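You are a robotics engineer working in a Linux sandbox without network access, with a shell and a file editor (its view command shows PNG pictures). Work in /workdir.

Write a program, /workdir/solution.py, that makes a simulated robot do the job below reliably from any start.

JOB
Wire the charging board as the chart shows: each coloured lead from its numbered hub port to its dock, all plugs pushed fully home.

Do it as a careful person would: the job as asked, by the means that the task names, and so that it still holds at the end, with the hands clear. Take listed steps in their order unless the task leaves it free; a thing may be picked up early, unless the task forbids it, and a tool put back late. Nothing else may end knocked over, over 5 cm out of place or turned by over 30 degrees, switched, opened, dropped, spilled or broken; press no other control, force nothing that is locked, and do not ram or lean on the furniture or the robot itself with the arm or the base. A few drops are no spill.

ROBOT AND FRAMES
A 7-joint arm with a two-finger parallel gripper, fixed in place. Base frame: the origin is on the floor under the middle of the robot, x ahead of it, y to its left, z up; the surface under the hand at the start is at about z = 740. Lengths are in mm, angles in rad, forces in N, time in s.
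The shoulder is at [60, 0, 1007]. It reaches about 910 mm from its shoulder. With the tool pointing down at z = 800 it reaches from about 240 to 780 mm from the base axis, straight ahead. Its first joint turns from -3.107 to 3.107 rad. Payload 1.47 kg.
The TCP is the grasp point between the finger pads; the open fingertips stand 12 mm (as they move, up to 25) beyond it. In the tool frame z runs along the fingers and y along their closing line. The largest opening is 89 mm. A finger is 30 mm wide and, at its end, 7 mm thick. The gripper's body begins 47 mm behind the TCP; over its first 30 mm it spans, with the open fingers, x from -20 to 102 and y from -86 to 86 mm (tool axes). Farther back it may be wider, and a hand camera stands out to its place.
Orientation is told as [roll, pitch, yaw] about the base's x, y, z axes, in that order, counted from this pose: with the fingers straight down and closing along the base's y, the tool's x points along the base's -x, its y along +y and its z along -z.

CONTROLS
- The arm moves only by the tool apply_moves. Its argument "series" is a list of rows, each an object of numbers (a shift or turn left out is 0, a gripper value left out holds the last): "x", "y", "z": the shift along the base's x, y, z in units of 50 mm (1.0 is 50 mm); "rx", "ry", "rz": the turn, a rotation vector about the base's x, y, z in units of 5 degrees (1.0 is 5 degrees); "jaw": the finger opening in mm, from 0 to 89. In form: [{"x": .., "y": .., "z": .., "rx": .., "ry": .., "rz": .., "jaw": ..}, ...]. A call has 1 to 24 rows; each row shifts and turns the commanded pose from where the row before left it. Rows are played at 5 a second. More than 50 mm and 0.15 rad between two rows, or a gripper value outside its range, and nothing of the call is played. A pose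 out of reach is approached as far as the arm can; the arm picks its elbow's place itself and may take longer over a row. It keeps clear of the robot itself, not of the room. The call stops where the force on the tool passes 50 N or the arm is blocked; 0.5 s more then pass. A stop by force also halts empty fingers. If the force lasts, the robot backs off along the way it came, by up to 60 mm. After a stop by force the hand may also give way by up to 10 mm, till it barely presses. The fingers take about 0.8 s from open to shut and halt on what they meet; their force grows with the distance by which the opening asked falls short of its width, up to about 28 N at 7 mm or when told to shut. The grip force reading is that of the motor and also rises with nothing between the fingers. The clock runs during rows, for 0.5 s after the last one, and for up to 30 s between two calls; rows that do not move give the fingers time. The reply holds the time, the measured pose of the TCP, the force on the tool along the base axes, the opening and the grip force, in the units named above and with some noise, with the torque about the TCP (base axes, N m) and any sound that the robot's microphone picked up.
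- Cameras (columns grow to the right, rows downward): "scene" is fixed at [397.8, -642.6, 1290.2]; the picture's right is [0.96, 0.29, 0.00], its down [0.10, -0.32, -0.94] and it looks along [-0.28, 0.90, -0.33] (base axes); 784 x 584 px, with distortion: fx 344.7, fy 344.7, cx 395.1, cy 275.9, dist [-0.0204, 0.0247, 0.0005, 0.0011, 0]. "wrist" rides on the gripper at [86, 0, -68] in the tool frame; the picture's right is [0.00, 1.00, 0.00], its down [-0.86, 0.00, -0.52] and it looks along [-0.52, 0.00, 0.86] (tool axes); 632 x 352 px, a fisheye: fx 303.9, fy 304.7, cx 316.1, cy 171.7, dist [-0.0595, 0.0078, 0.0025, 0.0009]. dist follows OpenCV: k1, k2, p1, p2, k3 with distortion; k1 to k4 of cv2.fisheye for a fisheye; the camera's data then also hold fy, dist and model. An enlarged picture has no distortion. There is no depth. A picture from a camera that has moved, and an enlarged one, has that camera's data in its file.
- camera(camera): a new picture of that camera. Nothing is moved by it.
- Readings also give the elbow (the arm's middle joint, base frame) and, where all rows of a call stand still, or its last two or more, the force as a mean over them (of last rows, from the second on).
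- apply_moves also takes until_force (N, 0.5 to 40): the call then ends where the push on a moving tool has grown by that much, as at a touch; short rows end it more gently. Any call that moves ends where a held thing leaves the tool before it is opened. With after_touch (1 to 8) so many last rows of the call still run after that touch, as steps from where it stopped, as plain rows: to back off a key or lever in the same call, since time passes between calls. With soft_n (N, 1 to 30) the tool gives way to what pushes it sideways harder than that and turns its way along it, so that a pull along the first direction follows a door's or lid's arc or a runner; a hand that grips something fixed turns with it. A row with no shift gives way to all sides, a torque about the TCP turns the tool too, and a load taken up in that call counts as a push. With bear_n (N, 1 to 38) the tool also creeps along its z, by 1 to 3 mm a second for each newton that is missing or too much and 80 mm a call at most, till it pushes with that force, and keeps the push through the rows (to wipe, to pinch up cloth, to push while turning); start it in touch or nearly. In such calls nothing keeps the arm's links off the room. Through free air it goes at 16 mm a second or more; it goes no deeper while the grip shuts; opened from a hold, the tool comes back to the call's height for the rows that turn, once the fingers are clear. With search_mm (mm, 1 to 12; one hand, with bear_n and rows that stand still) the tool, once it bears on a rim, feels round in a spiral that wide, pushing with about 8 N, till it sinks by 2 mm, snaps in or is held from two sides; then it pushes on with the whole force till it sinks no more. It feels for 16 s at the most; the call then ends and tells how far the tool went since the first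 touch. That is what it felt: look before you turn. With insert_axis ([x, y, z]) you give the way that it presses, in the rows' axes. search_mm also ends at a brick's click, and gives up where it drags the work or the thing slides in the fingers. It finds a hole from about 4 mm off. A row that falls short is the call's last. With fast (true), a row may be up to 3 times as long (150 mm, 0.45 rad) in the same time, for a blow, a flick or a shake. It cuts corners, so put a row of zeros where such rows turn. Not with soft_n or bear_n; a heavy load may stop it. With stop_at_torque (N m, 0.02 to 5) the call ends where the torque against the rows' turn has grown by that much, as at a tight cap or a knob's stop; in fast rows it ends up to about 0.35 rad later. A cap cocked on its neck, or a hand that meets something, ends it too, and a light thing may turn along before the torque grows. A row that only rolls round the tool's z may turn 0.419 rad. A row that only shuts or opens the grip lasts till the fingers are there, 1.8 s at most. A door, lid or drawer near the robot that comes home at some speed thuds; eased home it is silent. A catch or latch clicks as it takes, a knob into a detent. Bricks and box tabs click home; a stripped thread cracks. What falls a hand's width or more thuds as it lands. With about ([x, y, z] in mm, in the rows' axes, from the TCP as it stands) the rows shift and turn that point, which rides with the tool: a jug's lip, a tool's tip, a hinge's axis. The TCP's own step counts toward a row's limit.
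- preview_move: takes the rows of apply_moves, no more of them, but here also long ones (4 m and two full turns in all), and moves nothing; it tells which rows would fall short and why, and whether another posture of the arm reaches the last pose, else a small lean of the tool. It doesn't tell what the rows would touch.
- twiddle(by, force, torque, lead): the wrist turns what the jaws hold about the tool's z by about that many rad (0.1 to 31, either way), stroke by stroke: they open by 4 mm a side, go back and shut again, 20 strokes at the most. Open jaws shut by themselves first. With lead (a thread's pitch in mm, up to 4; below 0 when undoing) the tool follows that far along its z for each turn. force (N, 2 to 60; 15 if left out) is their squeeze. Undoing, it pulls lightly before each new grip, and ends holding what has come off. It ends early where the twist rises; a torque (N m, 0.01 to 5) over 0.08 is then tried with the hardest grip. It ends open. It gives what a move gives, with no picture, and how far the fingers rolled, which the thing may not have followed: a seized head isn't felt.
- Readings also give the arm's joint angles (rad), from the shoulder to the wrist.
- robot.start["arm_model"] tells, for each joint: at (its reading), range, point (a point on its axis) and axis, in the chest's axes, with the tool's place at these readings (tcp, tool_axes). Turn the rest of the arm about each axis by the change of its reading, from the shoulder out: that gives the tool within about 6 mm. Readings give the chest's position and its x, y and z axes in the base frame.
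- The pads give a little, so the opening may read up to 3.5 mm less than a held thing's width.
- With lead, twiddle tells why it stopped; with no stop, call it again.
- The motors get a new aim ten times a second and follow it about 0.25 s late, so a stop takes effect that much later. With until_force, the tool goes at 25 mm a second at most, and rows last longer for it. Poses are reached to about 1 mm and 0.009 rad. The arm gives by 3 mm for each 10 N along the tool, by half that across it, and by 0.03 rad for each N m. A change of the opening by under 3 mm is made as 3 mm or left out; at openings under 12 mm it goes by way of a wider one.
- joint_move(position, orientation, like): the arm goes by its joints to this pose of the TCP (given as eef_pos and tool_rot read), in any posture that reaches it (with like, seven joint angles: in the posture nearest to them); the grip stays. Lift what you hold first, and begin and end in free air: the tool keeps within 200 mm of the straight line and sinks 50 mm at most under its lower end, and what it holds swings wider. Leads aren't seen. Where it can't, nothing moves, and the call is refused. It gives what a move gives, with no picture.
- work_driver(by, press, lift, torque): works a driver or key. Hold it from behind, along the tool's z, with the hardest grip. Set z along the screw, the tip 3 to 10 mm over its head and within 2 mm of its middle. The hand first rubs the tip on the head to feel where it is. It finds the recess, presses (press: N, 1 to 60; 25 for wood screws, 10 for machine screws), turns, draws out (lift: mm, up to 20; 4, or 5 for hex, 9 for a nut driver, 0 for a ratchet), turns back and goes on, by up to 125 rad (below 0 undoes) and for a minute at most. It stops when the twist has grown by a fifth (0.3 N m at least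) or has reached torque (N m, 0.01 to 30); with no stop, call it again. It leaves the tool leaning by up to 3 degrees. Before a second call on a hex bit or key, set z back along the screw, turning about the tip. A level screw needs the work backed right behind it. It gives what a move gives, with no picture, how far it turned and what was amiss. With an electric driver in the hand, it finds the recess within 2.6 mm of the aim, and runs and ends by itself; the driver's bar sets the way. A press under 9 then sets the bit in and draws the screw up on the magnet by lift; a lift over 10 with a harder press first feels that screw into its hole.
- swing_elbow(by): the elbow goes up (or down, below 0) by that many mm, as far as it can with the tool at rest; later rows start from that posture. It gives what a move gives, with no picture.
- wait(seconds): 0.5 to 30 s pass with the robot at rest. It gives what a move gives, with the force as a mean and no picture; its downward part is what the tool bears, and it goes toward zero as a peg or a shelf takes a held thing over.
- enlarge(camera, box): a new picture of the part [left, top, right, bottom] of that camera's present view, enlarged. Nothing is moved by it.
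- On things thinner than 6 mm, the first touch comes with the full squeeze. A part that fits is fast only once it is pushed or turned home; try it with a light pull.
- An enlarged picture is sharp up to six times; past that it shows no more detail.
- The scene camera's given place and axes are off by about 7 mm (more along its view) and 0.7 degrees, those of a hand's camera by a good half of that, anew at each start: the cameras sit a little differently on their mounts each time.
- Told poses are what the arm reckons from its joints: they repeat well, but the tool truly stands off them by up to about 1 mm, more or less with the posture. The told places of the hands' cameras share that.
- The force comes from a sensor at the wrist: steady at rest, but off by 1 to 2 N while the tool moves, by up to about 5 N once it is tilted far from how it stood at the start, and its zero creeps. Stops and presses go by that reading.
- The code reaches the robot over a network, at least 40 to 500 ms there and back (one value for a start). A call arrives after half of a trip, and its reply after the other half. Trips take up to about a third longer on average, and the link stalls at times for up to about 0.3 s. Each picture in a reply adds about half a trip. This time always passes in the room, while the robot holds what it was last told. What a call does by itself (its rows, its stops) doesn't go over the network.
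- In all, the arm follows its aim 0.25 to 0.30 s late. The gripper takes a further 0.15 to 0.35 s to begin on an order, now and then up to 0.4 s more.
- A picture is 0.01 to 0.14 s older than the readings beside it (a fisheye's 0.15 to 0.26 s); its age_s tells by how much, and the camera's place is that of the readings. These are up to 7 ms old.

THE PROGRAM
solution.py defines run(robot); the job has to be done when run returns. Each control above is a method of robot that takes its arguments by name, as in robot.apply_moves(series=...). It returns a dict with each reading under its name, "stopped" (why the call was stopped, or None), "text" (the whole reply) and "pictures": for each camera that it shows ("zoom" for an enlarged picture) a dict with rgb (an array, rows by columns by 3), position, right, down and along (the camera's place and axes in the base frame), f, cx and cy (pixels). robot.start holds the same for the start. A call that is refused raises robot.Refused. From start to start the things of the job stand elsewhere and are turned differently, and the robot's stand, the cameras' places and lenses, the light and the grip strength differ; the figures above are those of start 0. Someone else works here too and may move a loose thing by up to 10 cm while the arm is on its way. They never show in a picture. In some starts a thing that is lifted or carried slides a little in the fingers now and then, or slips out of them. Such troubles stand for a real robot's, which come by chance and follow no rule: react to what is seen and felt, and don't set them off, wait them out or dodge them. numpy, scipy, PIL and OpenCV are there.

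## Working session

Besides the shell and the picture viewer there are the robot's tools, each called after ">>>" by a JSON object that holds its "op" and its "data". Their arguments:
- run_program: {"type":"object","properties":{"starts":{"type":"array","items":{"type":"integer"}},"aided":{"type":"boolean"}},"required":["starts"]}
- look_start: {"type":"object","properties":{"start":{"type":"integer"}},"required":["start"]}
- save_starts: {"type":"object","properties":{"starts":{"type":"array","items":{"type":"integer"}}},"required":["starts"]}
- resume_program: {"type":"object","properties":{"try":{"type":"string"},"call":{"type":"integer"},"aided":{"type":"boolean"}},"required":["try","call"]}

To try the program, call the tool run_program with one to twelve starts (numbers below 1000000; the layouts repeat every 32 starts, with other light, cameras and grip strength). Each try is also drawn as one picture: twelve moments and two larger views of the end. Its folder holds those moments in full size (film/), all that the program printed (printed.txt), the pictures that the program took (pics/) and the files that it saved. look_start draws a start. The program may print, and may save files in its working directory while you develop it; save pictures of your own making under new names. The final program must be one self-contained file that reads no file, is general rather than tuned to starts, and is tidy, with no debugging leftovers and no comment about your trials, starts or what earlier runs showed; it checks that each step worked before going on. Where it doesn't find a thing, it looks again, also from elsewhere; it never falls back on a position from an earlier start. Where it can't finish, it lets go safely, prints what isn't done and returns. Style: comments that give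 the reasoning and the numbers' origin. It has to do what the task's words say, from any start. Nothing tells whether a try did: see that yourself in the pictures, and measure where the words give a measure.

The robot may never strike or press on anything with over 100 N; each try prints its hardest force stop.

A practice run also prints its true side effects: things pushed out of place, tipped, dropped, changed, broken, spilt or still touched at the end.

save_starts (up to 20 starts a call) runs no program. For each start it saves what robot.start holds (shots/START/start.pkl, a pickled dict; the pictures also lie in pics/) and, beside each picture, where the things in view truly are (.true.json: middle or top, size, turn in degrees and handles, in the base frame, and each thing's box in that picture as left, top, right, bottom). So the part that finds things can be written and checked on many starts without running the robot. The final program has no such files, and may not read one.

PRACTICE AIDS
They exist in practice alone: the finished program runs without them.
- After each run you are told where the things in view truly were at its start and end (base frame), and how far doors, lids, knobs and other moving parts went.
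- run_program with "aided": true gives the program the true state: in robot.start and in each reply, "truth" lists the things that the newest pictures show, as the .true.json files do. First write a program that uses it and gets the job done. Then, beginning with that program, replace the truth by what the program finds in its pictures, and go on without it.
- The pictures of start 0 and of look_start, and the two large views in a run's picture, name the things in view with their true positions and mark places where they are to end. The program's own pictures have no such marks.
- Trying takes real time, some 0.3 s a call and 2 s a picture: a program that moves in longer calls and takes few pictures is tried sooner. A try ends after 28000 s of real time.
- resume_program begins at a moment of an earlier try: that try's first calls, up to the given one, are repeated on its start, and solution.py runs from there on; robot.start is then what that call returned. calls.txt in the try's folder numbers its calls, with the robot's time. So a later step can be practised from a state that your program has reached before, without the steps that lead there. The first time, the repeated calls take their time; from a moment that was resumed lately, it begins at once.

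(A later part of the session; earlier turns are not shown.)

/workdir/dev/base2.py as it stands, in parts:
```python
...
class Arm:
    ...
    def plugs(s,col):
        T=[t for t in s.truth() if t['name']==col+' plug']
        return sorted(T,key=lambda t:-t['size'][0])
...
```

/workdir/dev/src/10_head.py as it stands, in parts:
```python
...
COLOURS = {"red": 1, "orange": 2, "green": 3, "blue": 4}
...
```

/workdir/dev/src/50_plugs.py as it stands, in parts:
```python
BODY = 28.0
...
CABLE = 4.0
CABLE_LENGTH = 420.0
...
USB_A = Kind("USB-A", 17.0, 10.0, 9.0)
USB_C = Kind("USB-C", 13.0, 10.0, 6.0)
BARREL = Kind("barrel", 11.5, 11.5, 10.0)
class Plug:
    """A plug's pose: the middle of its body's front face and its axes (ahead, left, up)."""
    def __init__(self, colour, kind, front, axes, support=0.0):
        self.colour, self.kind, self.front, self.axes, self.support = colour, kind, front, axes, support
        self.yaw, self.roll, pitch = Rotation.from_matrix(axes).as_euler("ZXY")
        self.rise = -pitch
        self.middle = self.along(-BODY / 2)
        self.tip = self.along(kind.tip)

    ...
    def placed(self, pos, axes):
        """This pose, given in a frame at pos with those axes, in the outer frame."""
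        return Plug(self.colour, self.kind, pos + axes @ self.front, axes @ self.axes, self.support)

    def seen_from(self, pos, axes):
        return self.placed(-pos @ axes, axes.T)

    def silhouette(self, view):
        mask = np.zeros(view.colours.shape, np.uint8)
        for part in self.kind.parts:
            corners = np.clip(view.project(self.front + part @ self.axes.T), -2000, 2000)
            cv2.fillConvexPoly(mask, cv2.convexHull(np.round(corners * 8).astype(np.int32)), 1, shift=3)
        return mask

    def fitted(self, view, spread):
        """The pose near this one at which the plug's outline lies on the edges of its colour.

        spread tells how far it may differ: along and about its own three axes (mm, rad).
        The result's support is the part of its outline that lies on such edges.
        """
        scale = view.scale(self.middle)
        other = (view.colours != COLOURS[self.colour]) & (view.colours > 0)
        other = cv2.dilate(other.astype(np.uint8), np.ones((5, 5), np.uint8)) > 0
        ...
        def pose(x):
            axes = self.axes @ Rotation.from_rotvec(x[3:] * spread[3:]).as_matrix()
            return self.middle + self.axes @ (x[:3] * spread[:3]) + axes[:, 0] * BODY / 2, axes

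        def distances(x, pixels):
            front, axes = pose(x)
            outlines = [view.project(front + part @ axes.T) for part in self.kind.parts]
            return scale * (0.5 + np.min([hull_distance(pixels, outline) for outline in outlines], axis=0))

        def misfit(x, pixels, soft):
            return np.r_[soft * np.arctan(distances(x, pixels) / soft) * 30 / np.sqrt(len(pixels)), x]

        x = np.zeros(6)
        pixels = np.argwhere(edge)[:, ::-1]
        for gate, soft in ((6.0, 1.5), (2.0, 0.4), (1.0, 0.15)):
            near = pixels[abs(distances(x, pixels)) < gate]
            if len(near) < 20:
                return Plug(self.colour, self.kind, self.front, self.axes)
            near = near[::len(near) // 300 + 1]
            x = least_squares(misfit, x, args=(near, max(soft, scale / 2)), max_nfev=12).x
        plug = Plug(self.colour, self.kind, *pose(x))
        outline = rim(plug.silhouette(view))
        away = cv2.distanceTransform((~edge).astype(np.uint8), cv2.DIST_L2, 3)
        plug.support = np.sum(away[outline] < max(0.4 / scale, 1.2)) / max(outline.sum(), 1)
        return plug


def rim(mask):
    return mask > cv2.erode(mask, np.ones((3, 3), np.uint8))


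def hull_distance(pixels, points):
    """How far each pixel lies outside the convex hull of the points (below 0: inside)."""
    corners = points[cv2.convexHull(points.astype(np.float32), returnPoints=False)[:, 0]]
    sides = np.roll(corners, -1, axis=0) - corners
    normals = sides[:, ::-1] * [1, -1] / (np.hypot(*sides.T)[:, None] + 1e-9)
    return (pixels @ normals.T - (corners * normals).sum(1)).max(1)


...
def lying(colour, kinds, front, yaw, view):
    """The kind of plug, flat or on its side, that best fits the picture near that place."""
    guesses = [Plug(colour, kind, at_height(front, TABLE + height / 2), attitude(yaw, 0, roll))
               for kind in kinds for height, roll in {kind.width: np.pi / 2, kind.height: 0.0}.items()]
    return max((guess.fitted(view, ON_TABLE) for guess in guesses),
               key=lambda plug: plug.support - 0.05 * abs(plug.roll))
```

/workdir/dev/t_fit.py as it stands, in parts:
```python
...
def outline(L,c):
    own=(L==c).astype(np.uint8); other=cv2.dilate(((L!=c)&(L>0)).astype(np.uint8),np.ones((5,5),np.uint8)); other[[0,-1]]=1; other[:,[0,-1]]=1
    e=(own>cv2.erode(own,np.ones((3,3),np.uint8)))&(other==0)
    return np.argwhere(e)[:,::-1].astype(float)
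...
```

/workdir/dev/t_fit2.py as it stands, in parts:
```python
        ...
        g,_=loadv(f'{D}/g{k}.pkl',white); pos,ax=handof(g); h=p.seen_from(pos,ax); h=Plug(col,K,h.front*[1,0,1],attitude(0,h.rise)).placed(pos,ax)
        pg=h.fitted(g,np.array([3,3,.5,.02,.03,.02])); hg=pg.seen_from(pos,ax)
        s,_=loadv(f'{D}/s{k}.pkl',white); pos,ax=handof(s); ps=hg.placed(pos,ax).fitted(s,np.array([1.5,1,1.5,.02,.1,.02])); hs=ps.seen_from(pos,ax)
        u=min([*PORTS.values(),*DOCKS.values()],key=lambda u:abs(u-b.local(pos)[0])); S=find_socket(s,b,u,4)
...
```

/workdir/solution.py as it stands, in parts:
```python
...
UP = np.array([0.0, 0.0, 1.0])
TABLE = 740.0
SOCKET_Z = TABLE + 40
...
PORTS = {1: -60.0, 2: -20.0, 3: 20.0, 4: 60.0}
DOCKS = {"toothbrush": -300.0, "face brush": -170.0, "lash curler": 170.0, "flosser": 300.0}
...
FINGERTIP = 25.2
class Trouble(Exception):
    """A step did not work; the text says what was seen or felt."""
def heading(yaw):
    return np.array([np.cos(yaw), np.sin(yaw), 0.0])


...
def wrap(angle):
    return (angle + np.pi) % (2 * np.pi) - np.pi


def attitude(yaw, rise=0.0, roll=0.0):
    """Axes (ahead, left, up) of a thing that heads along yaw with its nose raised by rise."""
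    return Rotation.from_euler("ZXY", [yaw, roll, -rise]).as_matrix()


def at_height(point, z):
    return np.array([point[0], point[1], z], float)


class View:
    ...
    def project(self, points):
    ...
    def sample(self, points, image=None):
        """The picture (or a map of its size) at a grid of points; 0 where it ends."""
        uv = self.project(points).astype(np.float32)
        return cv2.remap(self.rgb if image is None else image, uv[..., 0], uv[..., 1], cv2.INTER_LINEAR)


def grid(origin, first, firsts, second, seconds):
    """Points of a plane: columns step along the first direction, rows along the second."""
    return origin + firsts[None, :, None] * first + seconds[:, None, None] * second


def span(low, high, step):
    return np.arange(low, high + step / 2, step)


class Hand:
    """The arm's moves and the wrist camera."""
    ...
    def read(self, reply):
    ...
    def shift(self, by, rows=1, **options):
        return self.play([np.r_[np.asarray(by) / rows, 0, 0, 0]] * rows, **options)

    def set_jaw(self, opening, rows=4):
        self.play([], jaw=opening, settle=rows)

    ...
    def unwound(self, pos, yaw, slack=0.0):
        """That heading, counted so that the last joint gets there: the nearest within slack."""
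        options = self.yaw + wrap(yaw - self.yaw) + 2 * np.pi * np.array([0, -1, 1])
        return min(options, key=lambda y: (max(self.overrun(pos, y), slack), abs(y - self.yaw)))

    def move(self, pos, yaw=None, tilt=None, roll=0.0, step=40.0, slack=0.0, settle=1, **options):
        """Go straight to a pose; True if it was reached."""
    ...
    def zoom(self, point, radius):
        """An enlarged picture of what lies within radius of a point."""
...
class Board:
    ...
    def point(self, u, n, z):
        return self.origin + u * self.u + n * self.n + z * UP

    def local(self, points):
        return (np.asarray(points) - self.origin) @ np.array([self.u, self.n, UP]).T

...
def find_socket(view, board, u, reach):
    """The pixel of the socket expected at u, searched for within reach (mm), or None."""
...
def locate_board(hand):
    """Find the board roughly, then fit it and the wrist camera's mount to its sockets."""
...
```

View /workdir/dev/v.jpg

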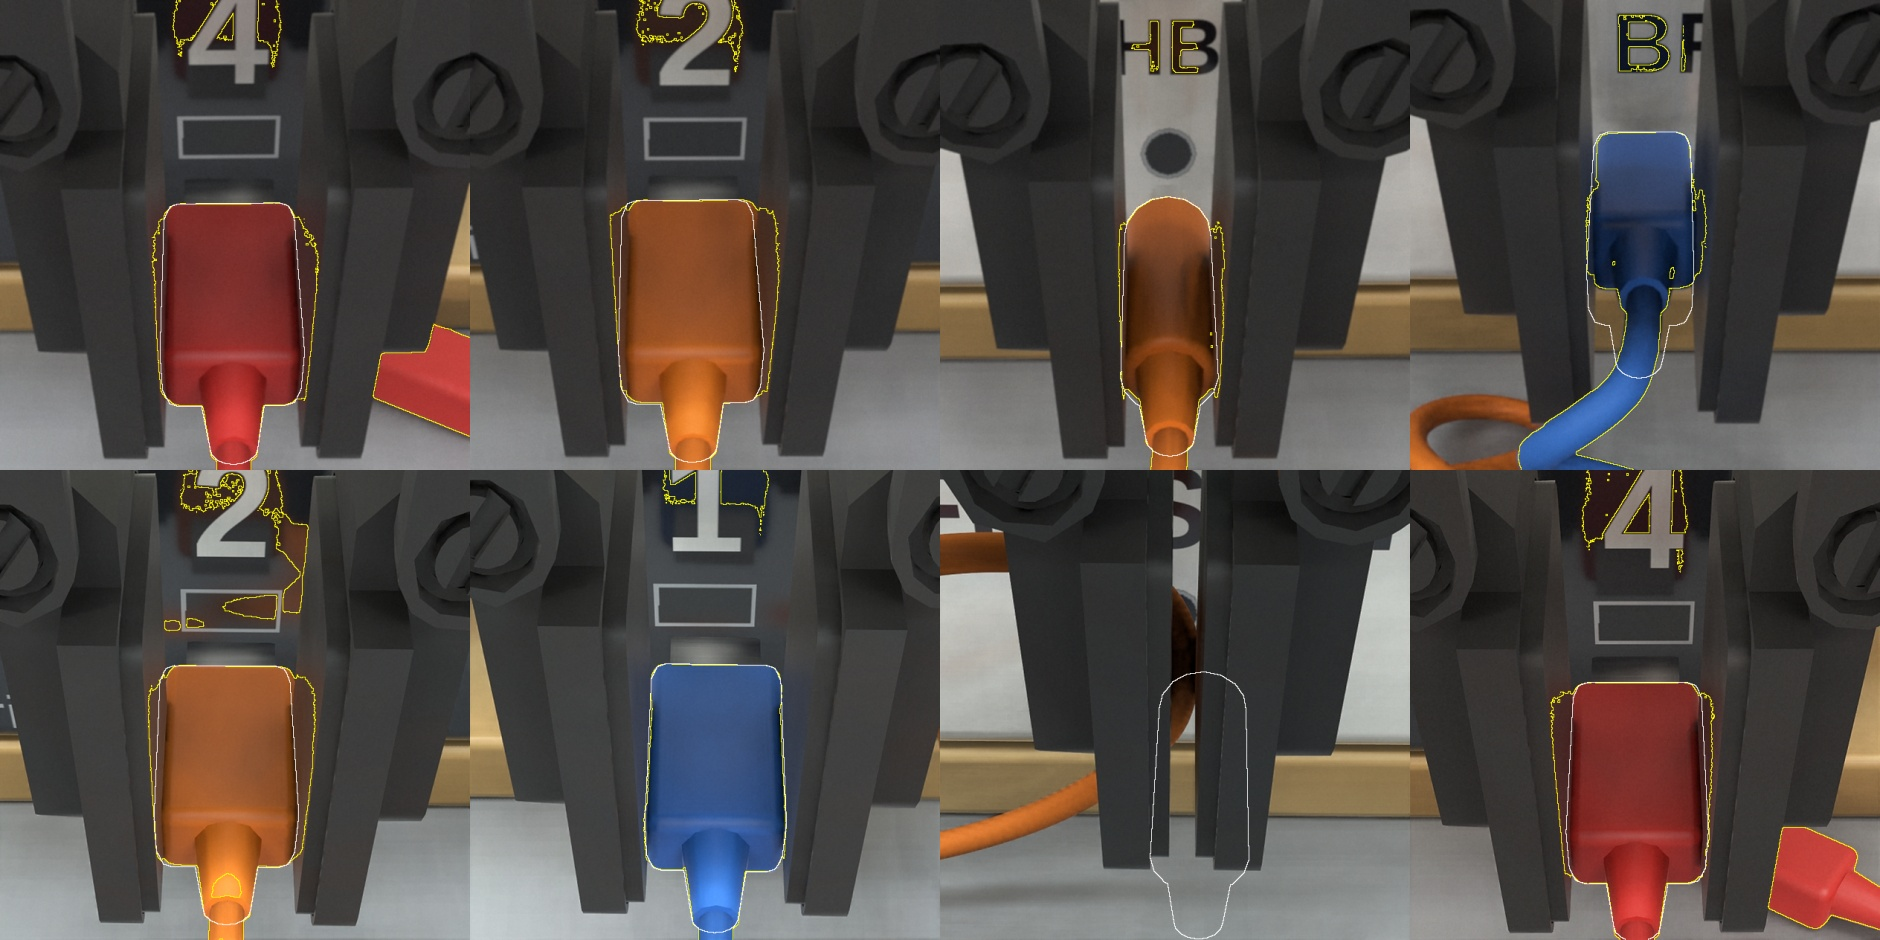

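```bash
cd /workdir && cat > dev/sub.py <<'E'
def sub(f,a,b):
    f='/workdir/dev/src/'+f; s=open(f).read(); assert s.count(a)==1,(f,s.count(a),a); open(f,'w').write(s.replace(a,b))
E
python3 - <<'E'
import sys; sys.path.insert(0,'dev')
from sub import sub
F='50_plugs.py'
sub(F,'''        self.yaw, self.roll, pitch = Rotation.from_matrix(axes).as_euler("ZXY")
        self.rise = -pitch
''','''        self.yaw = np.arctan2(axes[1, 0], axes[0, 0])
        self.rise = np.arcsin(axes[2, 0])
        self.roll = np.arctan2(axes[2, 1], axes[2, 2])
''')
sub(F,'def fitted(self, view, spread):','def fitted(self, view, spread, gripped=False):')
sub(F,'''        x = np.zeros(6)
        pixels = np.argwhere(edge)[:, ::-1]
        for gate, soft in ((6.0, 1.5), (2.0, 0.4), (1.0, 0.15)):
            near''','''        def usable(x, mask):
            pixels = np.argwhere(mask)[:, ::-1]
            if not gripped:
                return pixels
            front, axes = pose(x)
            half = self.kind.width / 2 - 1.2
            between = np.array(list(product((12, -BODY - 20), (-half, half), (0,))))
            return pixels[hull_distance(pixels, view.project(front + between @ axes.T)) < 0]

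        x = np.zeros(6)
        for gate, soft in ((6.0, 1.5), (3.0, 0.6), (1.0, 0.15)):
            pixels = usable(x, edge)
            near''')
sub(F,'''        outline = rim(plug.silhouette(view))
''','''        columns, rows = usable(x, rim(plug.silhouette(view))).T
''')
sub(F,'np.sum(away[outline] < max(0.4 / scale, 1.2)) / max(outline.sum(), 1)','np.sum(away[rows, columns] < max(0.4 / scale, 1.2)) / max(len(rows), 1)')
E
sed -i 's/np.array(\[3,3,.5,.02,.03,.02\]))/np.array([3,3,.5,.005,.03,.005]),True)/; s/np.array(\[1.5,1,1.5,.02,.1,.02\]))/np.array([3,3,2,.005,.15,.005]),True)/' dev/t_fit2.py; python3 dev/t_fit2.py | cut -c1-12,29-200
cat > dev/src/60_survey.py <<'E'


class End:
    """One end of a lead, and the socket that it belongs in."""

    def __init__(self, colour, kind, u, name):
        self.colour, self.kind, self.u, self.name = colour, kind, u, name
        self.home = False
        self.other = None

    def __str__(self):
        return f"{self.colour} lead to {self.name}"

    def seated(self, board):
        return Plug(self.colour, self.kind, board.socket(self.u), attitude(board.yaw))


class Grasp:
    """Where the fingers come down on the table, their heading and their opening."""

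    def __init__(self, point, yaw, opening):
        self.point, self.yaw, self.opening = at_height(point, TABLE), yaw, opening

    def area(self, ahead, behind, beside):
        """A grid of points round the grasp, 1 mm apart."""
        half = self.opening / 2 + beside
        return grid(self.point, heading(self.yaw), span(-behind, ahead, 1), heading(self.yaw + np.pi / 2), span(-half, half, 1))


class Survey:
    """A map of the leads on the table before the board, at 1 mm a pixel."""

    US = span(-500, 500, 1)
    NS = span(-330, 10, 1)
    STATIONS = (-270, 0, 270)

    def __init__(self, views, board, ends):
        self.board, self.ends, self.views = board, ends, views
        self.points = grid(board.point(0, 0, TABLE + 4), board.u, self.US, board.n, self.NS)
        maps = [view.sample(self.points, view.colours, cv2.INTER_NEAREST) for view in views]
        nearest = np.argmin([abs(self.US - u) for u in self.STATIONS], axis=0)
        self.colours = np.choose(nearest, maps)
        self.edge = self.table_edge(views[1])
        self.colours[self.NS > -1] = 0
        self.plugs = {}
        for colour in COLOURS:
            loose = [end for end in ends if end.colour == colour and not end.home]
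            if loose:
                self.assign(loose, [plug for view, u in zip(views, self.STATIONS) for plug in self.spot(view, u, loose)])

    def table_edge(self, view):
        _, saturation, value = hsv(view.sample(self.points[:, abs(self.US) < 150]))
        grey = ((saturation < 0.22) & (value > 0.6 * np.median(value))).mean(axis=1) > 0.5
        return self.NS[np.argmax(np.cumsum(0.5 - grey))]

    def cells(self, points):
        """Row and column of the map for each point."""
        u, n, _ = np.moveaxis(self.board.local(points), -1, 0)
        return (np.clip(np.round(n - self.NS[0]).astype(int), 0, len(self.NS) - 1),
                np.clip(np.round(u - self.US[0]).astype(int), 0, len(self.US) - 1))

    def spot(self, view, station, loose):
        """Plugs of a lead in one view: thick places of its colour, tried with a template and then fitted."""
        colour = loose[0].colour
        colours = view.colours.copy()
        for end in self.ends:
            if end.home:
                colours[cv2.dilate(end.seated(self.board).silhouette(view), np.ones((7, 7), np.uint8)) > 0] = 9
        colours = view.sample(self.points, colours, cv2.INTER_NEAREST)
        own = (colours == COLOURS[colour]).astype(np.float32)
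        cover = np.maximum(own, 0.4 * (colours > 0))
        thick = (cv2.blur(own, (9, 9)) > 0.7) & (abs(self.US - station) < 160) & (self.NS[:, None] < 0)
        middles = self.points[::2, ::2][thick[::2, ::2]]
        if not len(middles):
            return []
        inside = list(product(range(-12, 13, 3), (-4, 0, 4))) + list(product(range(-27, -14, 2), (-1, 1)))
        outside = (list(product((17, 19), (-4, -2, 0, 2, 4))) + list(product((-25, -22, -19), (-8, -6, 6, 8)))
                   + list(product((-10, -3, 3, 10), (-12, 12))))
        yaws = np.radians(np.arange(0, 360, 7.5))
        scores = np.zeros((len(yaws), len(middles)))
        for score, yaw in zip(scores, yaws):
            for offsets, seen, weight in ((inside, cover, 1.0), (outside, own, -0.7)):
                score += weight * seen[self.cells(middles[:, None] + offsets @ attitude(yaw)[:, :2].T)].mean(axis=1)
        found = []
        while scores.max() > 0.6 and len(found) < 5:
            i, j = np.unravel_index(scores.argmax(), scores.shape)
            front = middles[j] + heading(yaws[i]) * BODY / 2
            found.append(lying(colour, [end.kind for end in loose], front, yaws[i], view))
            scores[np.ix_(np.cos(yaws - yaws[i]) > 0, np.linalg.norm(middles - middles[j], axis=1) < 14)] = 0
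        return found

    def assign(self, loose, found):
        taken = []
        for plug in sorted(found, key=lambda plug: -plug.support):
            end = next(end for end in loose if end.kind is plug.kind)
            if plug.support > 0.45 and end not in self.plugs and all(np.linalg.norm(plug.middle - t) > 10 for t in taken):
                self.plugs[end] = plug
                taken.append(plug.middle)

    def trace(self, plug):
        """Points 4 mm apart, from a plug's front along its cable for as long as that can be followed."""
        own = np.maximum(self.colours == COLOURS[plug.colour], 0.6 * (self.colours > 0))
        own = cv2.GaussianBlur(own, (0, 0), 1.2)
        path = [at_height(plug.along(-x), TABLE) for x in span(0, BODY + 8, 4)]
        yaw, turns = plug.yaw + np.pi, span(-0.6, 0.6, 0.06)
        while len(path) < (CABLE_LENGTH + BODY) / 4:
            ways = np.array([heading(yaw + turn) for turn in turns])
            scores = own[self.cells(path[-1] + ways[:, None] * span(3, 13, 2)[:, None])].mean(axis=1) - 0.3 * turns ** 2
            if scores.max() < 0.35:
                break
            yaw += turns[scores.argmax()]
            path.append(path[-1] + 4 * heading(yaw))
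        return np.array(path)

    def obstacles(self, plug, path):
        """Everything coloured but for this plug and this stretch of its cable."""
        own = np.zeros_like(self.colours)
        for points, width in ((path, CABLE + 7), ([plug.front, plug.along(-BODY)], plug.kind.width + 8)):
            cv2.polylines(own, [np.array(self.cells(points)[::-1], np.int32).T], False, 1, int(width))
        return (self.colours > 0) & ~((own > 0) & (self.colours == COLOURS[plug.colour]))

    def reachable(self, grasp):
        """Whether the hand gets there past the board, the things on it and the seated plugs."""
        knuckles = self.board.local(grasp.area(15, 15, 52)[[0, -1]][:, [0, -1]])
        body = self.board.local(Grasp(grasp.point, grasp.yaw, 0).area(55, 103, 86)[[0, -1]][:, [0, -1]])
        fingers = self.board.local(grasp.area(17, 17, 34))
        seated = [end.u for end in self.ends if end.home]
        return (knuckles[..., 1].max() < -3 and body[..., 1].max() < 36 + 40 * abs(np.sin(2 * (grasp.yaw - self.board.yaw)))
                and self.board.local(grasp.point)[1] > self.edge + 4
                and not any(np.any((abs(fingers[..., 0] - u) < 11) & (fingers[..., 1] > -48)) for u in seated))

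    def open_to(self, grasp, obstacles):
        return self.reachable(grasp) and obstacles[self.cells(grasp.area(17, 17, 8))].sum() < 8

    def can_grip(self, end):
        plug = self.plugs.get(end)
        return plug is not None and self.open_to(grasp_of(plug), self.obstacles(plug, self.trace(plug)[:14]))

    def pinches(self, plug, path):
        """Ways to pinch a lead, as (index on its path, grasp), beginning at its plug."""
        for i in range(5, len(path) - 5):
            chord = path[i - 4] - path[i + 4]
            obstacles = self.obstacles(plug, path[max(i - 7, 0):i + 8])
            width = plug.kind.width if i < 12 else CABLE
            for twist, flip in product((0, 0.3, -0.3, 0.55, -0.55), (0, np.pi)):
                grasp = Grasp(path[i], np.arctan2(chord[1], chord[0]) + twist + flip, width + 10 + 28 * abs(np.tan(twist)))
                if self.open_to(grasp, obstacles):
                    yield i, grasp
                    break

    def plan_pull(self, end, dice):
        """A pinch on the lead and a place to draw it to, such that its plug comes to lie in the clear."""
        plug = self.plugs.get(end)
        if plug is None:
            raise Trouble(f"the plug of the {end} is not to be seen")
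        path = self.trace(plug)
        places = self.points[::15, ::15].reshape(-1, 3)
        u, n, _ = self.board.local(places).T
        places = at_table(places[(abs(u) < 460) & (n < -85) & (n > self.edge + 25)])
        plans = []
        for i, grasp in list(self.pinches(plug, path))[:24:4]:
            free = ~self.obstacles(plug, path[:i + 8])
            room = cv2.distanceTransform(free.astype(np.uint8), cv2.DIST_L2, 3)
            room = np.minimum(room, np.minimum(-55 - self.NS, self.NS - self.edge + 5)[:, None])
            length = 4.0 * i - GRIP
            way = places - grasp.point
            distance = np.linalg.norm(way, axis=1) + 1e-6
            back = path[5] - places
            apart = np.linalg.norm(back, axis=1, keepdims=True) + 1e-6
            stiff = np.exp(-(length / 90) ** 2)
            ends_at = stiff * (path[5] + way) + (1 - stiff) * (places + back * np.minimum(length / apart, 1))
            along = way @ (path[i + 4] - path[i - 4]) / (32 * distance)
            scores = (np.minimum(room[self.cells(ends_at)], 50) + 0.3 * np.minimum(room[self.cells(places)], 25)
                      - 0.04 * distance - 0.04 * length + 15 * np.minimum(along - 0.3, 0) + dice.normal(0, 1.5, len(places)))
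            if end.other.home:
                tether = np.linalg.norm(places - self.board.point(end.other.u, -40, TABLE), axis=1)
                scores -= np.maximum(tether + length - CABLE_LENGTH + 50, 0)
            scores[distance < 40] -= 100
            plans.append((scores.max(), grasp, places[scores.argmax()]))
        if not plans:
            raise Trouble(f"the {end} has no free place to take hold of")
        return max(plans, key=lambda plan: plan[0])[1:]


GRIP = 21.0


def at_table(points):
    return points * [1, 1, 0] + TABLE * UP


def grasp_of(plug):
    across = plug.kind.width if abs(plug.roll) < np.pi / 4 else plug.kind.height
    return Grasp(plug.along(-GRIP), plug.yaw, across + 10)
E
cat > dev/src/70_job.py <<'E'


TILT = 0.1
IN_HAND = np.array([3.0, 3.0, 2.0, 0.005, 0.15, 0.005])
IN_SOCKET = np.array([3.0, 2.0, 0.3, 0.02, 0.02, 0.02])


class Job:
    def __init__(self, hand, board, wiring):
        self.hand, self.board = hand, board
        self.dice = np.random.default_rng(0)
        self.ends = []
        for port, (colour, dock) in wiring.items():
            small = USB_C if abs(DOCKS[dock]) < 200 else BARREL
            pair = End(colour, USB_A, PORTS[port], f"port {port}"), End(colour, small, DOCKS[dock], dock)
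            pair[0].other, pair[1].other = pair[::-1]
            self.ends += pair
        self.pulls = dict.fromkeys(self.ends, 0)

    def work(self):
        for _ in range(40):
            try:
                if all(end.home for end in self.ends):
                    return
                survey = self.survey()
                end = self.choose(survey)
                blocked = [e for e in (end, end.other) if not e.home and not survey.can_grip(e)]
                dev_survey(self, survey, end, blocked) #DEV
                if blocked and (end in blocked or self.pulls[blocked[0]] < 2):
                    self.pulls[blocked[0]] += 1
                    self.pull(*survey.plan_pull(blocked[0], self.dice))
                else:
                    self.connect(end, survey.plugs[end])
            except Trouble as trouble:
                print(trouble)
                log('TROUBLE', trouble) #DEV
                self.let_go()

    def survey(self):
        hand, board = self.hand, self.board
        self.back_off()
        stations = sorted(Survey.STATIONS, reverse=bool(board.local(hand.pos)[0] > 0))
        views = {}
        for u in stations:
            hand.move(board.point(u, -180, TABLE + 340), board.yaw + np.pi, -0.31, jaw=89, settle=2)
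            views[u] = hand.zoom(board.point(u, -150, TABLE), 230)
        return Survey([views[u] for u in Survey.STATIONS], board, self.ends)

    def back_off(self):
        """Straight up from among the leads, then away from the things on the board."""
        hand = self.hand
        u, n, z = self.board.local(hand.pos)
        if z < TABLE + 95:
            hand.move(at_height(hand.pos, TABLE + 95), step=12, settle=0)
        if n > -130:
            hand.move(self.board.point(u, -140, max(z, TABLE + 130)), settle=0)

    def socket_yaw(self, end, near):
        slack = 0.45 if end.kind is USB_A else 0.25
        return self.hand.unwound(self.board.socket(end.u), self.board.yaw, slack, near)

    def pick_yaw(self, end, plug):
        return self.hand.unwound(plug.middle, plug.yaw, 0.15, self.socket_yaw(end, self.board.yaw - np.pi))

    def choose(self, survey):
        """The end to plug in next."""
        def cost(end):
            low, high = sorted((end.u, end.other.u))
            depth = 45 + np.sqrt(CABLE_LENGTH ** 2 - (high - low) ** 2) / 2
            loop = np.array([[low, -45], [high, -45], [(low + high) / 2, -depth]])
            others = [self.board.local(p.middle)[:2] for e, p in survey.plugs.items() if e.colour != end.colour]
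            covered = np.clip((60 - hull_distance(np.reshape(others, (-1, 2)), loop)) / 40, 0, 1).sum()
            blocked = sum(not e.home and not survey.can_grip(e) for e in (end, end.other))
            lead = covered + 0.7 * blocked - (high - low) / 500 - 10 * end.other.home
            if end not in survey.plugs:
                return lead + 5, True, 0
            plug = survey.plugs[end]
            yaw = self.pick_yaw(end, plug)
            return round(lead, 3), abs(self.socket_yaw(end, yaw) - yaw) > np.pi, -self.board.local(plug.middle)[1]

        return min((end for end in self.ends if not end.home), key=cost)

    def tcp_at(self, grasp, tilt):
        """The TCP's place when the fingertips touch the table."""
        return grasp.point + UP * 15 * abs(np.sin(tilt)) + attitude(grasp.yaw, tilt)[:, 2] * FINGERTIP

    def hover(self, grasp, yaw, tilt):
        hand = self.hand
        above = self.tcp_at(grasp, tilt)
        u, n, _ = self.board.local(above)
        hand.move(self.board.point(u, min(n, -130), TABLE + 170), yaw, tilt, slack=0.3, jaw=grasp.opening, settle=0)
        if not hand.move(above + 70 * UP, yaw, tilt, step=25, slack=0.5, settle=2):
            raise Trouble("the arm does not get over the lead")

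    def close_on(self, grasp, tilt):
        """Feel for the table and shut the fingers just above it."""
        hand = self.hand
        low = self.tcp_at(grasp, tilt)
        hand.move(low + 50 * UP, grasp.yaw, tilt, slack=0.5, settle=0)
        if hand.move(low + 6 * UP, grasp.yaw, tilt, step=5, slack=0.5, until_force=2.5):
            hand.move(low - 4 * UP, grasp.yaw, tilt, step=1.5, slack=0.5, until_force=2.5)
        height = hand.pos[2] - low[2]
        log('  touch', f'{height:.1f}', (hand.pos - low) @ hand.axes) #DEV
        if height > 2.2:
            raise Trouble(f"the fingers met something {height:.0f} mm above the table")
        hand.shift(UP, settle=1)
        hand.set_jaw(0, 5)

    def guarded(self, pos, yaw=None, tilt=None, step=20):
        """Move with a lead in hand; stop before a snag could draw a seated plug."""
        if not self.hand.move(pos, yaw, tilt, step=step, slack=0.5, until_force=4):
            log('  stop', self.board.local(self.hand.pos), self.hand.force, self.hand.reply['stopped']) #DEV
            raise Trouble(f"the move with the lead ended early: {self.hand.reply['stopped']}")

    def let_go(self):
        """Lay down what the fingers hold, away from the board, and open them."""
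        hand, board = self.hand, self.board
        if 1.5 < hand.width < 20 and hand.reply["finger_force"] > 5:
            u, n, z = board.local(hand.pos)
            if z > TABLE + FINGERTIP + 8:
                hand.move(board.point(u, min(n, -110), z), step=10, slack=0.5, until_force=15)
                hand.move(at_height(hand.pos, TABLE + FINGERTIP - 2), step=5, slack=0.5, until_force=2.5)
            hand.set_jaw(hand.width + 9)
        elif hand.width < 12:
            hand.set_jaw(14)
        self.back_off()

    def pull(self, grasp, place):
        hand = self.hand
        log('pull', self.board.local(grasp.point), f'{np.degrees(wrap(grasp.yaw - self.board.yaw)):.0f} {grasp.opening:.0f}', self.board.local(place)) #DEV
        self.hover(grasp, hand.unwound(grasp.point, grasp.yaw), 0.0)
        dump('p', hand.zoom(grasp.point, 45), self.board) #DEV
        self.close_on(grasp, 0.0)
        log('  pinch', hand.width, hand.reply['finger_force']) #DEV
        if hand.width < 1.5:
            raise Trouble("the pinch missed the lead")
        self.guarded(hand.pos + 18 * UP)
        self.guarded(place + (FINGERTIP + 25) * UP)
        self.let_go()

    def pick(self, end, plug):
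        """Grip a plug by its body; returns its pose in the hand."""
        hand = self.hand
        self.hover(grasp_of(plug), self.pick_yaw(end, plug), TILT)
        view = hand.zoom(plug.middle, 40)
        dump('h', view, self.board) #DEV
        before = plug #DEV
        plug = lying(end.colour, [end.kind, end.other.kind], plug.front, plug.yaw, view)
        log('  hover', plug.kind.name, f'{plug.support:.2f}', self.board.local(plug.middle), plug.middle - before.middle, np.degrees([plug.rise, plug.roll])) #DEV
        if plug.support < 0.6 or plug.kind is not end.kind:
            raise Trouble(f"the plug of the {end} is not where it was seen")
        self.close_on(grasp_of(plug), TILT)
        log('  grip', hand.width, hand.reply['finger_force']) #DEV
        if abs(hand.width - end.kind.width) > 0.8:
            raise Trouble(f"the grip on the plug of the {end} reads {hand.width} mm")
        held = plug.seen_from(hand.pos, hand.axes)
        return Plug(end.colour, end.kind, held.front * [1, 0, 1], attitude(0, held.rise))

    def connect(self, end, plug):
        hand, board = self.hand, self.board
        log('connect', end) #DEV
        held = self.pick(end, plug)
        yaw = self.socket_yaw(end, hand.yaw)
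        log('  turn', f'{np.degrees(yaw - hand.yaw):.0f}') #DEV
        socket = board.socket(end.u)
        u, n, z = board.local(hand.pos)
        self.guarded(hand.pos + 20 * UP)
        self.guarded(board.point(u, min(n, -100), z + 60))
        self.guarded(self.place_for(held, socket - 70 * board.n + 25 * UP), yaw, -held.rise)
        self.guarded(self.place_for(held, socket - 25 * board.n + 25 * UP))
        self.guarded(self.place_for(held, socket - 16 * board.n))
        for offset in ((0, 0), (0, 0), (0, 1), (0, -1), (1, 0), (-1, 0)):
            held, target = self.sight(end, held)
            target = self.feel_face(held, target) + offset[0] * board.u + offset[1] * UP
            if self.push_home(end, held, target):
                break
            self.hand.shift(-10 * board.n, 3, settle=1)
        else:
            raise Trouble(f"the plug of the {end} does not go in")
        hand.set_jaw(end.kind.width + 9)
        hand.move(hand.pos + 30 * UP, step=8, slack=0.5, settle=2)
        view = hand.zoom(socket - 20 * board.n, 35)
        dump('e', view, board) #DEV
        seen = end.seated(board).fitted(view, IN_SOCKET)
        log('  seated', f'{seen.support:.2f}', board.local(seen.front) - [end.u, 0, SOCKET_Z], np.degrees([wrap(seen.yaw - board.yaw), seen.rise]), dev_truth(self, end)) #DEV
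        end.home = True

    def place_for(self, held, tip):
        """The TCP's place that puts the held plug's tip there, square to the board."""
        return tip - attitude(self.board.yaw, -held.rise) @ held.tip

    def set_tip(self, held, tip, **options):
        return self.hand.move(self.place_for(held, tip), self.board.yaw, -held.rise, slack=1.0, **options)

    def sight(self, end, held):
        """From one picture: how the plug sits in the hand, and where its socket is."""
        hand, board = self.hand, self.board
        socket = board.socket(end.u)
        for _ in range(3):
            self.set_tip(held, socket - 10 * board.n, step=5, settle=2, until_force=4)
            view = hand.zoom(socket - 25 * board.n, 30)
            dump('s', view, board) #DEV
            plug = held.placed(hand.pos, hand.axes).fitted(view, IN_HAND, gripped=True)
            before, held = held, plug.seen_from(hand.pos, hand.axes)
            seen = find_socket(view, board, end.u, 4)
            log('  sight', f'{plug.support:.2f}', held.tip, held.tip - before.tip, f'{np.degrees(plug.rise):.1f}', None if seen is None else board.local(seen) - [end.u, 0, SOCKET_Z], hand.width, hand.reply['joint angles'][6], hand.reply['elbow'][2]) #DEV
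            if plug.support < 0.5 or not 0.02 < -held.rise < 0.35 or held.front[0] < 17:
                raise Trouble(f"the plug of the {end} has slid in the fingers")
            if seen is not None and np.linalg.norm(plug.tip + 10 * board.n - seen) < 2.5:
                self.ray = (seen - view.centre) / ((seen - view.centre) @ board.n)
                return held, seen
        raise Trouble(f"the socket for the {end} is not to be seen")

    def touch(self, held, target):
        """Bring the tip up to the face at target and press lightly; returns the force at rest before."""
        hand, board = self.hand, self.board
        self.set_tip(held, target - 6 * board.n, step=4)
        self.set_tip(held, target - 4 * board.n, settle=3)
        zero = hand.force
        hand.shift(11 * board.n, 22, until_force=2.5)
        return zero

    def depth(self, held, target):
        """The tip's place from target, along the board's axes."""
        tip = held.placed(self.hand.pos, self.hand.axes).tip
        return self.board.local(tip) - self.board.local(target)

    def feel_face(self, held, target):
        hand, board = self.hand, self.board
        zero = self.touch(held, target + 8 * UP)
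        hand.shift(1.5 * board.n, settle=2)
        deeper = self.depth(held, target)[1]
        log('  face', self.depth(held, target), (hand.force - zero) @ board.n) #DEV
        hand.shift(-6 * board.n, 2)
        if (hand.reply and deeper > 5):
            raise Trouble("the tip did not meet the face where it should")
        return target + deeper * self.ray

    def push_home(self, end, held, target):
        hand, board = self.hand, self.board
        axes = np.array([board.u, board.n, UP])
        self.set_tip(held, target - 5 * board.n, step=4)
        self.set_tip(held, target - 3 * board.n)
        self.set_tip(held, target - 1.5 * board.n, settle=3)
        zero, hand.heard = hand.force, ""
        trace = [self.depth(held, target)] #DEV
        for _ in range(24):
            side, push, lift = axes @ (hand.force - zero) * [1, -1, 1]
            depth = self.depth(held, target)[1]
            trace.append(f"{depth:.1f}/{push:.0f}" + '*' * ('snap' in hand.heard)) #DEV
            if "snap" in hand.heard and push > 15 or push > 38 or push > 14 and depth < 1.0 or depth > end.kind.tip + 3:
                break
            hand.shift(np.array([0.3 * side, 2.2 if push > 2 else 1.2, 0.3 * lift + 0.4 * (push > 2)]) @ axes, settle=1)
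        for _ in range(4):
            side, push, lift = axes @ (hand.force - zero)
            if max(abs(side), abs(push), abs(lift)) < 2:
                break
            hand.shift(np.array([0.3 * side, 0.45 * push + 0.17 * lift, 0.3 * lift + 0.17 * push]) @ axes, 2, settle=1)
        log('  push', *trace, 'end', self.depth(held, target), axes @ (hand.force - zero)) #DEV
        return "snap" in hand.heard and "pop" not in hand.heard


def run(robot):
    hand = Hand(robot)
    board = locate_board(hand)
    log('mount', hand.mount[:3], hand.mount[3:] * 100, board.origin, np.degrees(board.yaw)) #DEV
    wiring = {1: ("blue", "face brush"), 2: ("orange", "toothbrush"), 3: ("green", "flosser"), 4: ("red", "lash curler")}
    job = Job(hand, board, wiring)
    job.work()
    job.back_off()
    dev_end(job) #DEV
E
cat > dev/hooks.py <<'E'


import pickle, time
np.set_printoptions(precision=1,suppress=True,linewidth=250)
LOG=open('log.txt','w'); ROUND=[0]; SEEN={}
def log(*a): print(*a,file=LOG,flush=True)
def pack(v): return dict(pictures={'x':v.picture},centre=v.centre,axes=v.axes,tool=v.tool)
def dump(name,v,board):
    name=f'{ROUND[0]:02d}{name}'; SEEN[name]=SEEN.get(name,-1)+1
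    pickle.dump(dict(pack(v),board=(*board.origin[:2],board.yaw),white=HAND[0].white,pos=HAND[0].pos,hand=HAND[0].axes),open(f'{name}{SEEN[name]}.pkl','wb'))
HAND=[None]
_init=Hand.__init__
def _i(self,robot): HAND[0]=self; _init(self,robot)
Hand.__init__=_i
def dev_truth(job,end):
    T=[t for t in job.hand.reply.get('truth',[]) if t['name']==end.colour+' plug' and (t['size'][0]>15)==(end.kind is USB_A)]
    return job.board.local(T[0]['centre']) if T else ''
def dev_survey(job,survey,end,blocked):
    ROUND[0]+=1
    for v in survey.views: dump('v',v,job.board)
    pickle.dump([e.home for e in job.ends],open(f'{ROUND[0]:02d}home.pk','wb'))
    log(f'--- {ROUND[0]} t={job.hand.reply["clock"]:.0f} edge {survey.edge} next: {end}; blocked',[str(b) for b in blocked])
    log('   ',' '.join(f"{e.colour[0]}{'AB'[e.kind is not USB_A]}:"+('?' if e not in survey.plugs else '{:.0f},{:.0f},{:.0f}'.format(*job.board.local(survey.plugs[e].middle)[:2],np.degrees(wrap(survey.plugs[e].yaw-job.board.yaw)))+f'({survey.plugs[e].support:.2f}'+'S'*int(abs(survey.plugs[e].roll)>.8)+')') for e in job.ends if not e.home))
def dev_end(job):
    print('rounds',ROUND[0],'pulls',sum(job.pulls.values()),'left',[str(e) for e in job.ends if not e.home])
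    s=job.survey(); dev_survey(job,s,None,[])
E
cat > dev/build.sh <<'E'
cd /workdir; cat dev/src/*.py dev/hooks.py > solution.py; python3 -m py_compile solution.py
E
sh dev/build.sh
```

```text
t0 red 0 Tru 0.90 [ 30.5   1.  -20.8] 0.2 | 0.91 [ 0.8  0.2 -0.6] -0.1 S [-0.1 -0.  -0.1] T [-0.  -9.4 -0.7]
t0 ora 0 Tru 0.90 [ 30.2   1.2 -20.5] 0.0 | 0.90 [ 0.8  0.1 -0.6] 0.2 S [-0.3 -0.  -0.2] T [-1.  -9.3 -0.1]
t0 ora 1 Tru 0.84 [ 32.3   1.  -24.5] 0.7 | 0.83 [ 1.  -0.  -0.8] 0.8 S [ 0.  -0.  -0.2] T [-0.3 -8.8 -0.6]
t0 blu 0 Tru| 0.90 [ 31.5   0.9 -21.4] -0.4 | 0.91 [ 1.   0.1 -0.2] 0.4 S [-0.1  0.  -0.4] T [-0.3 -9.1 -1.5]
t0 blu 1 Tru| 0.58 [ 36.1   2.  -26. ] 1.2 | 0.54 [0.6 0.8 3.1] 9.0 S None T [-1.4 -0.9  3.8]
t0 gre 0 Tru| 0.90 [ 31.1   1.1 -21.7] 0.4 | 0.91 [ 1.2  0.1 -0.2] 0.5 S [-0.1  0.  -0.2] T [-0.4 -8.7 -1.4]
t0 gre 1 Tru| 0.81 [ 32.5   1.1 -25.1] 1.1 | 0.84 [ 0.9  0.1 -0.7] 1.4 S [-0.1  0.  -0.1] T [-0.1 -8.6 -0.5]
11 red 0 Tru| 0.90 [ 30.9   0.2 -24.9] -0.9 | 0.90 [ 1.4 -0.  -0.6] -0.3 S [-0.4 -0.   0.1] T [ 0.4 -9.  -0.6]
11 ora 0 Tru 0.73 [ 31.1   0.4 -19.7] 1.6 | 0.90 [ 0.9 -0.2 -1. ] 0.0 S [-0.1 -0.  -0.1] T [-0.5 -8.3 -0.2]
11 blu 0 Tru| 0.85 [ 32.7   0.2 -24. ] 1.4 | 0.91 [ 1.2 -0.2  0.1] 3.2 S [-0.3  0.   0. ] T [ 1.4 -7.3 -0.4]
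11 blu 1 Tru| 0.87 [ 28.    0.2 -25.7] -0.7 | 0.58 [0.  0.1 0.3] 2.5 S [ 0.5 -0.  -0.1] T [  1.5 -10.   -0. ]
11 gre 0 Tru 0.90 [ 33.2   0.2 -21.3] 0.7 | 0.91 [ 0.9  0.1 -0.3] 1.3 S [-0.2  0.   0. ] T [ 0.4 -8.1 -1.4]
11 gre 1 Tru 0.09 [ 22.7  -5.4 -32.1] 1.2 | 0.00 [ 0. -0.  0.] 1.0 S None T [  6.5 -16.2  -1.2]
13 red 0 Tru 0.90 [ 31.1   2.2 -20.9] 0.2 | 1.00 [ 0.2  0.2 -0.4] 2.0 S [-0.1  0.  -0.5] T [-1.2 -9.7 -0.2]
13 ora 0 Tru 0.90 [ 30.5   2.4 -20.7] 0.0 | 1.00 [ 0.9  0.3 -0.1] 0.5 S [ 0.2 -0.  -0.5] T [ -1.7 -10.7  -0.4]
13 blu 0 Tru 0.88 [ 31.1   3.2 -21.2] 0.8 | 0.90 [ 0.3  0.3 -0.4] 1.3 S [ 0.1 -0.  -0.8] T [-3.7 -8.9  0.2]
13 blu 1 Tru 0.88 [ 26.1   2.4 -25.2] 0.3 | 0.87 [ 0.8  0.2 -0.3] 1.0 S [-0.4  0.  -0.1] T [-2.1 -9.8  0.2]
13 gre 0 Tru 0.90 [ 30.9   2.3 -21.7] 0.8 | 1.00 [0.6 0.2 0.1] 0.6 S [ 0.1  0.  -0.4] T [-1.3 -9.6 -1.1]
13 gre 1 Tru| 0.79 [ 33.4   2.4 -26. ] 1.3 | 0.84 [ 0.9  0.2 -0.3] 1.8 S [-0.1  0.  -1.2] T [-2.  -8.1 -0.3]
t5 red 0 Tru 0.90 [ 30.6   0.3 -21.2] 0.3 | 0.45 [ 0.1  0.  -0. ] -0.6 S [ 0.5 -0.  -0.4] T [ -0.1 -10.7  -0.2]
t5 ora 0 Tru 0.90 [ 30.6   0.4 -20.5] 0.4 | 1.00 [ 0.9  0.1 -0.4] 0.7 S [0.1 0.  0. ] T [-0.6 -9.6 -0.8]
t5 blu 0 Tru 0.90 [ 30.6   1.2 -24.5] 0.1 | 0.84 [ 1.5  0.2 -0. ] 1.1 S [-1.5 -0.  -0.5] T [-2.3 -9.  -0.4]
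t5 blu 1 Tru| 0.23 [ 24.2   0.9 -25.4] -0.6 | 0.23 [-0.2 -0.6  0.1] -0.1 S None T [  0.5 -13.8  -0.2]
t5 gre 0 Tru 0.90 [ 31.8   0.4 -21.6] 0.6 | 0.80 [ 0.6  0.1 -0. ] 1.7 S [ 0.3  0.  -0.2] T [-0.3 -8.2 -0.6]
t5 gre 1 Tru| 0.46 [ 31.5   0.3 -36.7] -1.1 | 0.00 [0. 0. 0.] -1.3 S None T [-0.7 -9.6 -0.8]
0.1536309719
```

>>> {"op": "run_program", "data": {"starts": [0,13], "aided": true}}

```text
start 0: the program ran to its end; ended at 1103 s after 580 calls; force stops 0; side effects: none; picture: runs/014_start0/film.png
truly, at the start (base frame, mm): blue lead middle [528.0, 60.0, 743.0]; blue plug middle [402.0, 128.0, 745.0], turned 54.0 degrees; blue plug middle [454.0, 152.0, 745.0], turned 61.0 degrees; orange lead middle [287.0, 382.0, 743.0]; orange plug middle [340.0, 255.0, 745.0], turned -118.0 degrees; orange plug middle [368.0, 308.0, 746.0], turned -118.0 degrees; green lead middle [96.0, 504.0, 743.0]; green plug middle [193.0, 412.0, 745.0], turned -121.0 degrees; green plug middle [224.0, 464.0, 746.0], turned -121.0 degrees; red lead middle [548.0, 169.0, 744.0]; red plug middle [477.0, 269.0, 745.0], turned 18.0 degrees; red plug middle [525.0, 308.0, 745.0], turned 18.0 degrees; face brush middle [401.0, 556.0, 853.0], turned -48.0 degrees; travel toothbrush middle [316.0, 655.0, 915.0], turned -48.0 degrees
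truly, at the end (base frame, mm): blue lead middle [338.0, 368.0, 759.0]; blue plug middle [421.0, 427.0, 780.0], turned -49.0 degrees; blue plug middle [348.0, 506.0, 780.0], turned -43.0 degrees; orange lead middle [313.0, 485.0, 767.0]; orange plug middle [448.0, 397.0, 780.0], turned -49.0 degrees; orange plug middle [261.0, 605.0, 780.0], turned -48.0 degrees; green lead middle [525.0, 224.0, 767.0]; green plug middle [475.0, 367.0, 780.0], turned -47.0 degrees; green plug middle [662.0, 159.0, 780.0], turned -49.0 degrees; red lead middle [439.0, 261.0, 762.0]; red plug middle [501.0, 338.0, 780.0], turned -48.0 degrees; red plug middle [574.0, 254.0, 780.0], turned -45.0 degrees; water flosser middle [717.0, 209.0, 907.0], turned -48.0 degrees; lash curler middle [630.0, 306.0, 864.0], turned -48.0 degrees
the move with the lead ended early: stopped in row 2: the force on the tool changed by as much as was asked; the commanded pose now lies on the row's line, as far along as the tool got
the arm does not get over the lead
the plug of the red lead to lash curler has slid in the fingers
the orange lead to toothbrush has no free place to take hold of
rounds 17 pulls 8 left []

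start 13: the program ran to its end; ended at 935 s after 763 calls; force stops 0; side effects: none; picture: runs/014_start13/film.png
truly, at the start (base frame, mm): blue lead middle [512.0, 131.0, 743.0]; blue plug middle [379.0, 144.0, 745.0], turned 72.0 degrees; blue plug middle [399.0, 200.0, 745.0], turned 72.0 degrees; orange lead middle [312.0, 456.0, 743.0]; orange plug middle [373.0, 338.0, 745.0], turned -140.0 degrees; orange plug middle [419.0, 377.0, 746.0], turned -140.0 degrees; green lead middle [189.0, 372.0, 743.0]; green plug middle [283.0, 278.0, 745.0], turned -122.0 degrees; green plug middle [315.0, 328.0, 746.0], turned -122.0 degrees; red lead middle [594.0, 204.0, 743.0]; red plug middle [478.0, 252.0, 745.0], turned 65.0 degrees; red plug middle [504.0, 306.0, 745.0], turned 65.0 degrees; lash curler middle [614.0, 320.0, 864.0], turned -46.0 degrees; water flosser middle [705.0, 227.0, 907.0], turned -46.0 degrees
truly, at the end (base frame, mm): blue lead middle [294.0, 313.0, 752.0]; blue plug middle [400.0, 433.0, 780.0], turned -46.0 degrees; blue plug middle [419.0, 268.0, 745.0], turned -78.0 degrees; orange lead middle [43.0, 528.0, 743.0]; orange plug middle [129.0, 451.0, 745.0], turned -104.0 degrees; orange plug middle [196.0, 512.0, 746.0], turned -105.0 degrees; green lead middle [189.0, 372.0, 743.0]; green plug middle [283.0, 278.0, 745.0], turned -122.0 degrees; green plug middle [315.0, 328.0, 746.0], turned -122.0 degrees; red lead middle [594.0, 204.0, 743.0]; red plug middle [478.0, 252.0, 745.0], turned 65.0 degrees; red plug middle [504.0, 306.0, 745.0], turned 65.0 degrees; face brush middle [374.0, 561.0, 853.0], turned -46.0 degrees; travel toothbrush middle [286.0, 657.0, 915.0], turned -46.0 degrees
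the fingers met something 3 mm above the table
the fingers met something 4 mm above the table
the fingers met something 4 mm above the table
the fingers met something 4 mm above the table
the arm does not get over the lead
the arm does not get over the lead
the arm does not get over the lead
the arm does not get over the lead
the arm does not get over the lead
the arm does not get over the lead
the arm does not get over the lead
the arm does not get over the lead
the arm does not get over the lead
the arm does not get over the lead
the arm does not get over the lead
the arm does not get over the lead
the arm does not get over the lead
the arm does not get over the lead
the arm does not get over the lead
the arm does not get over the lead
the arm does not get over the lead
the arm does not get over the lead
the arm does not get over the lead
the arm does not get over the lead
the arm does not get over the lead
the arm does not get over the lead
the arm does not get over the lead
the arm does not get over the lead
the arm does not get over the lead
the arm does not get over the lead
the arm does not get over the lead
the arm does not get over the lead
the arm does not get over the lead
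the arm does not get over the lead
the arm does not get over the lead
the arm does not get over the lead
the arm does not get over the lead
the arm does not get over the lead
rounds 40 pulls 5 left ['blue lead to face brush', 'orange lead to port 2', 'orange lead to toothbrush', 'green lead to port 3', 'green lead to flosser', 'red lead to port 4', 'red lead to lash curler']
```

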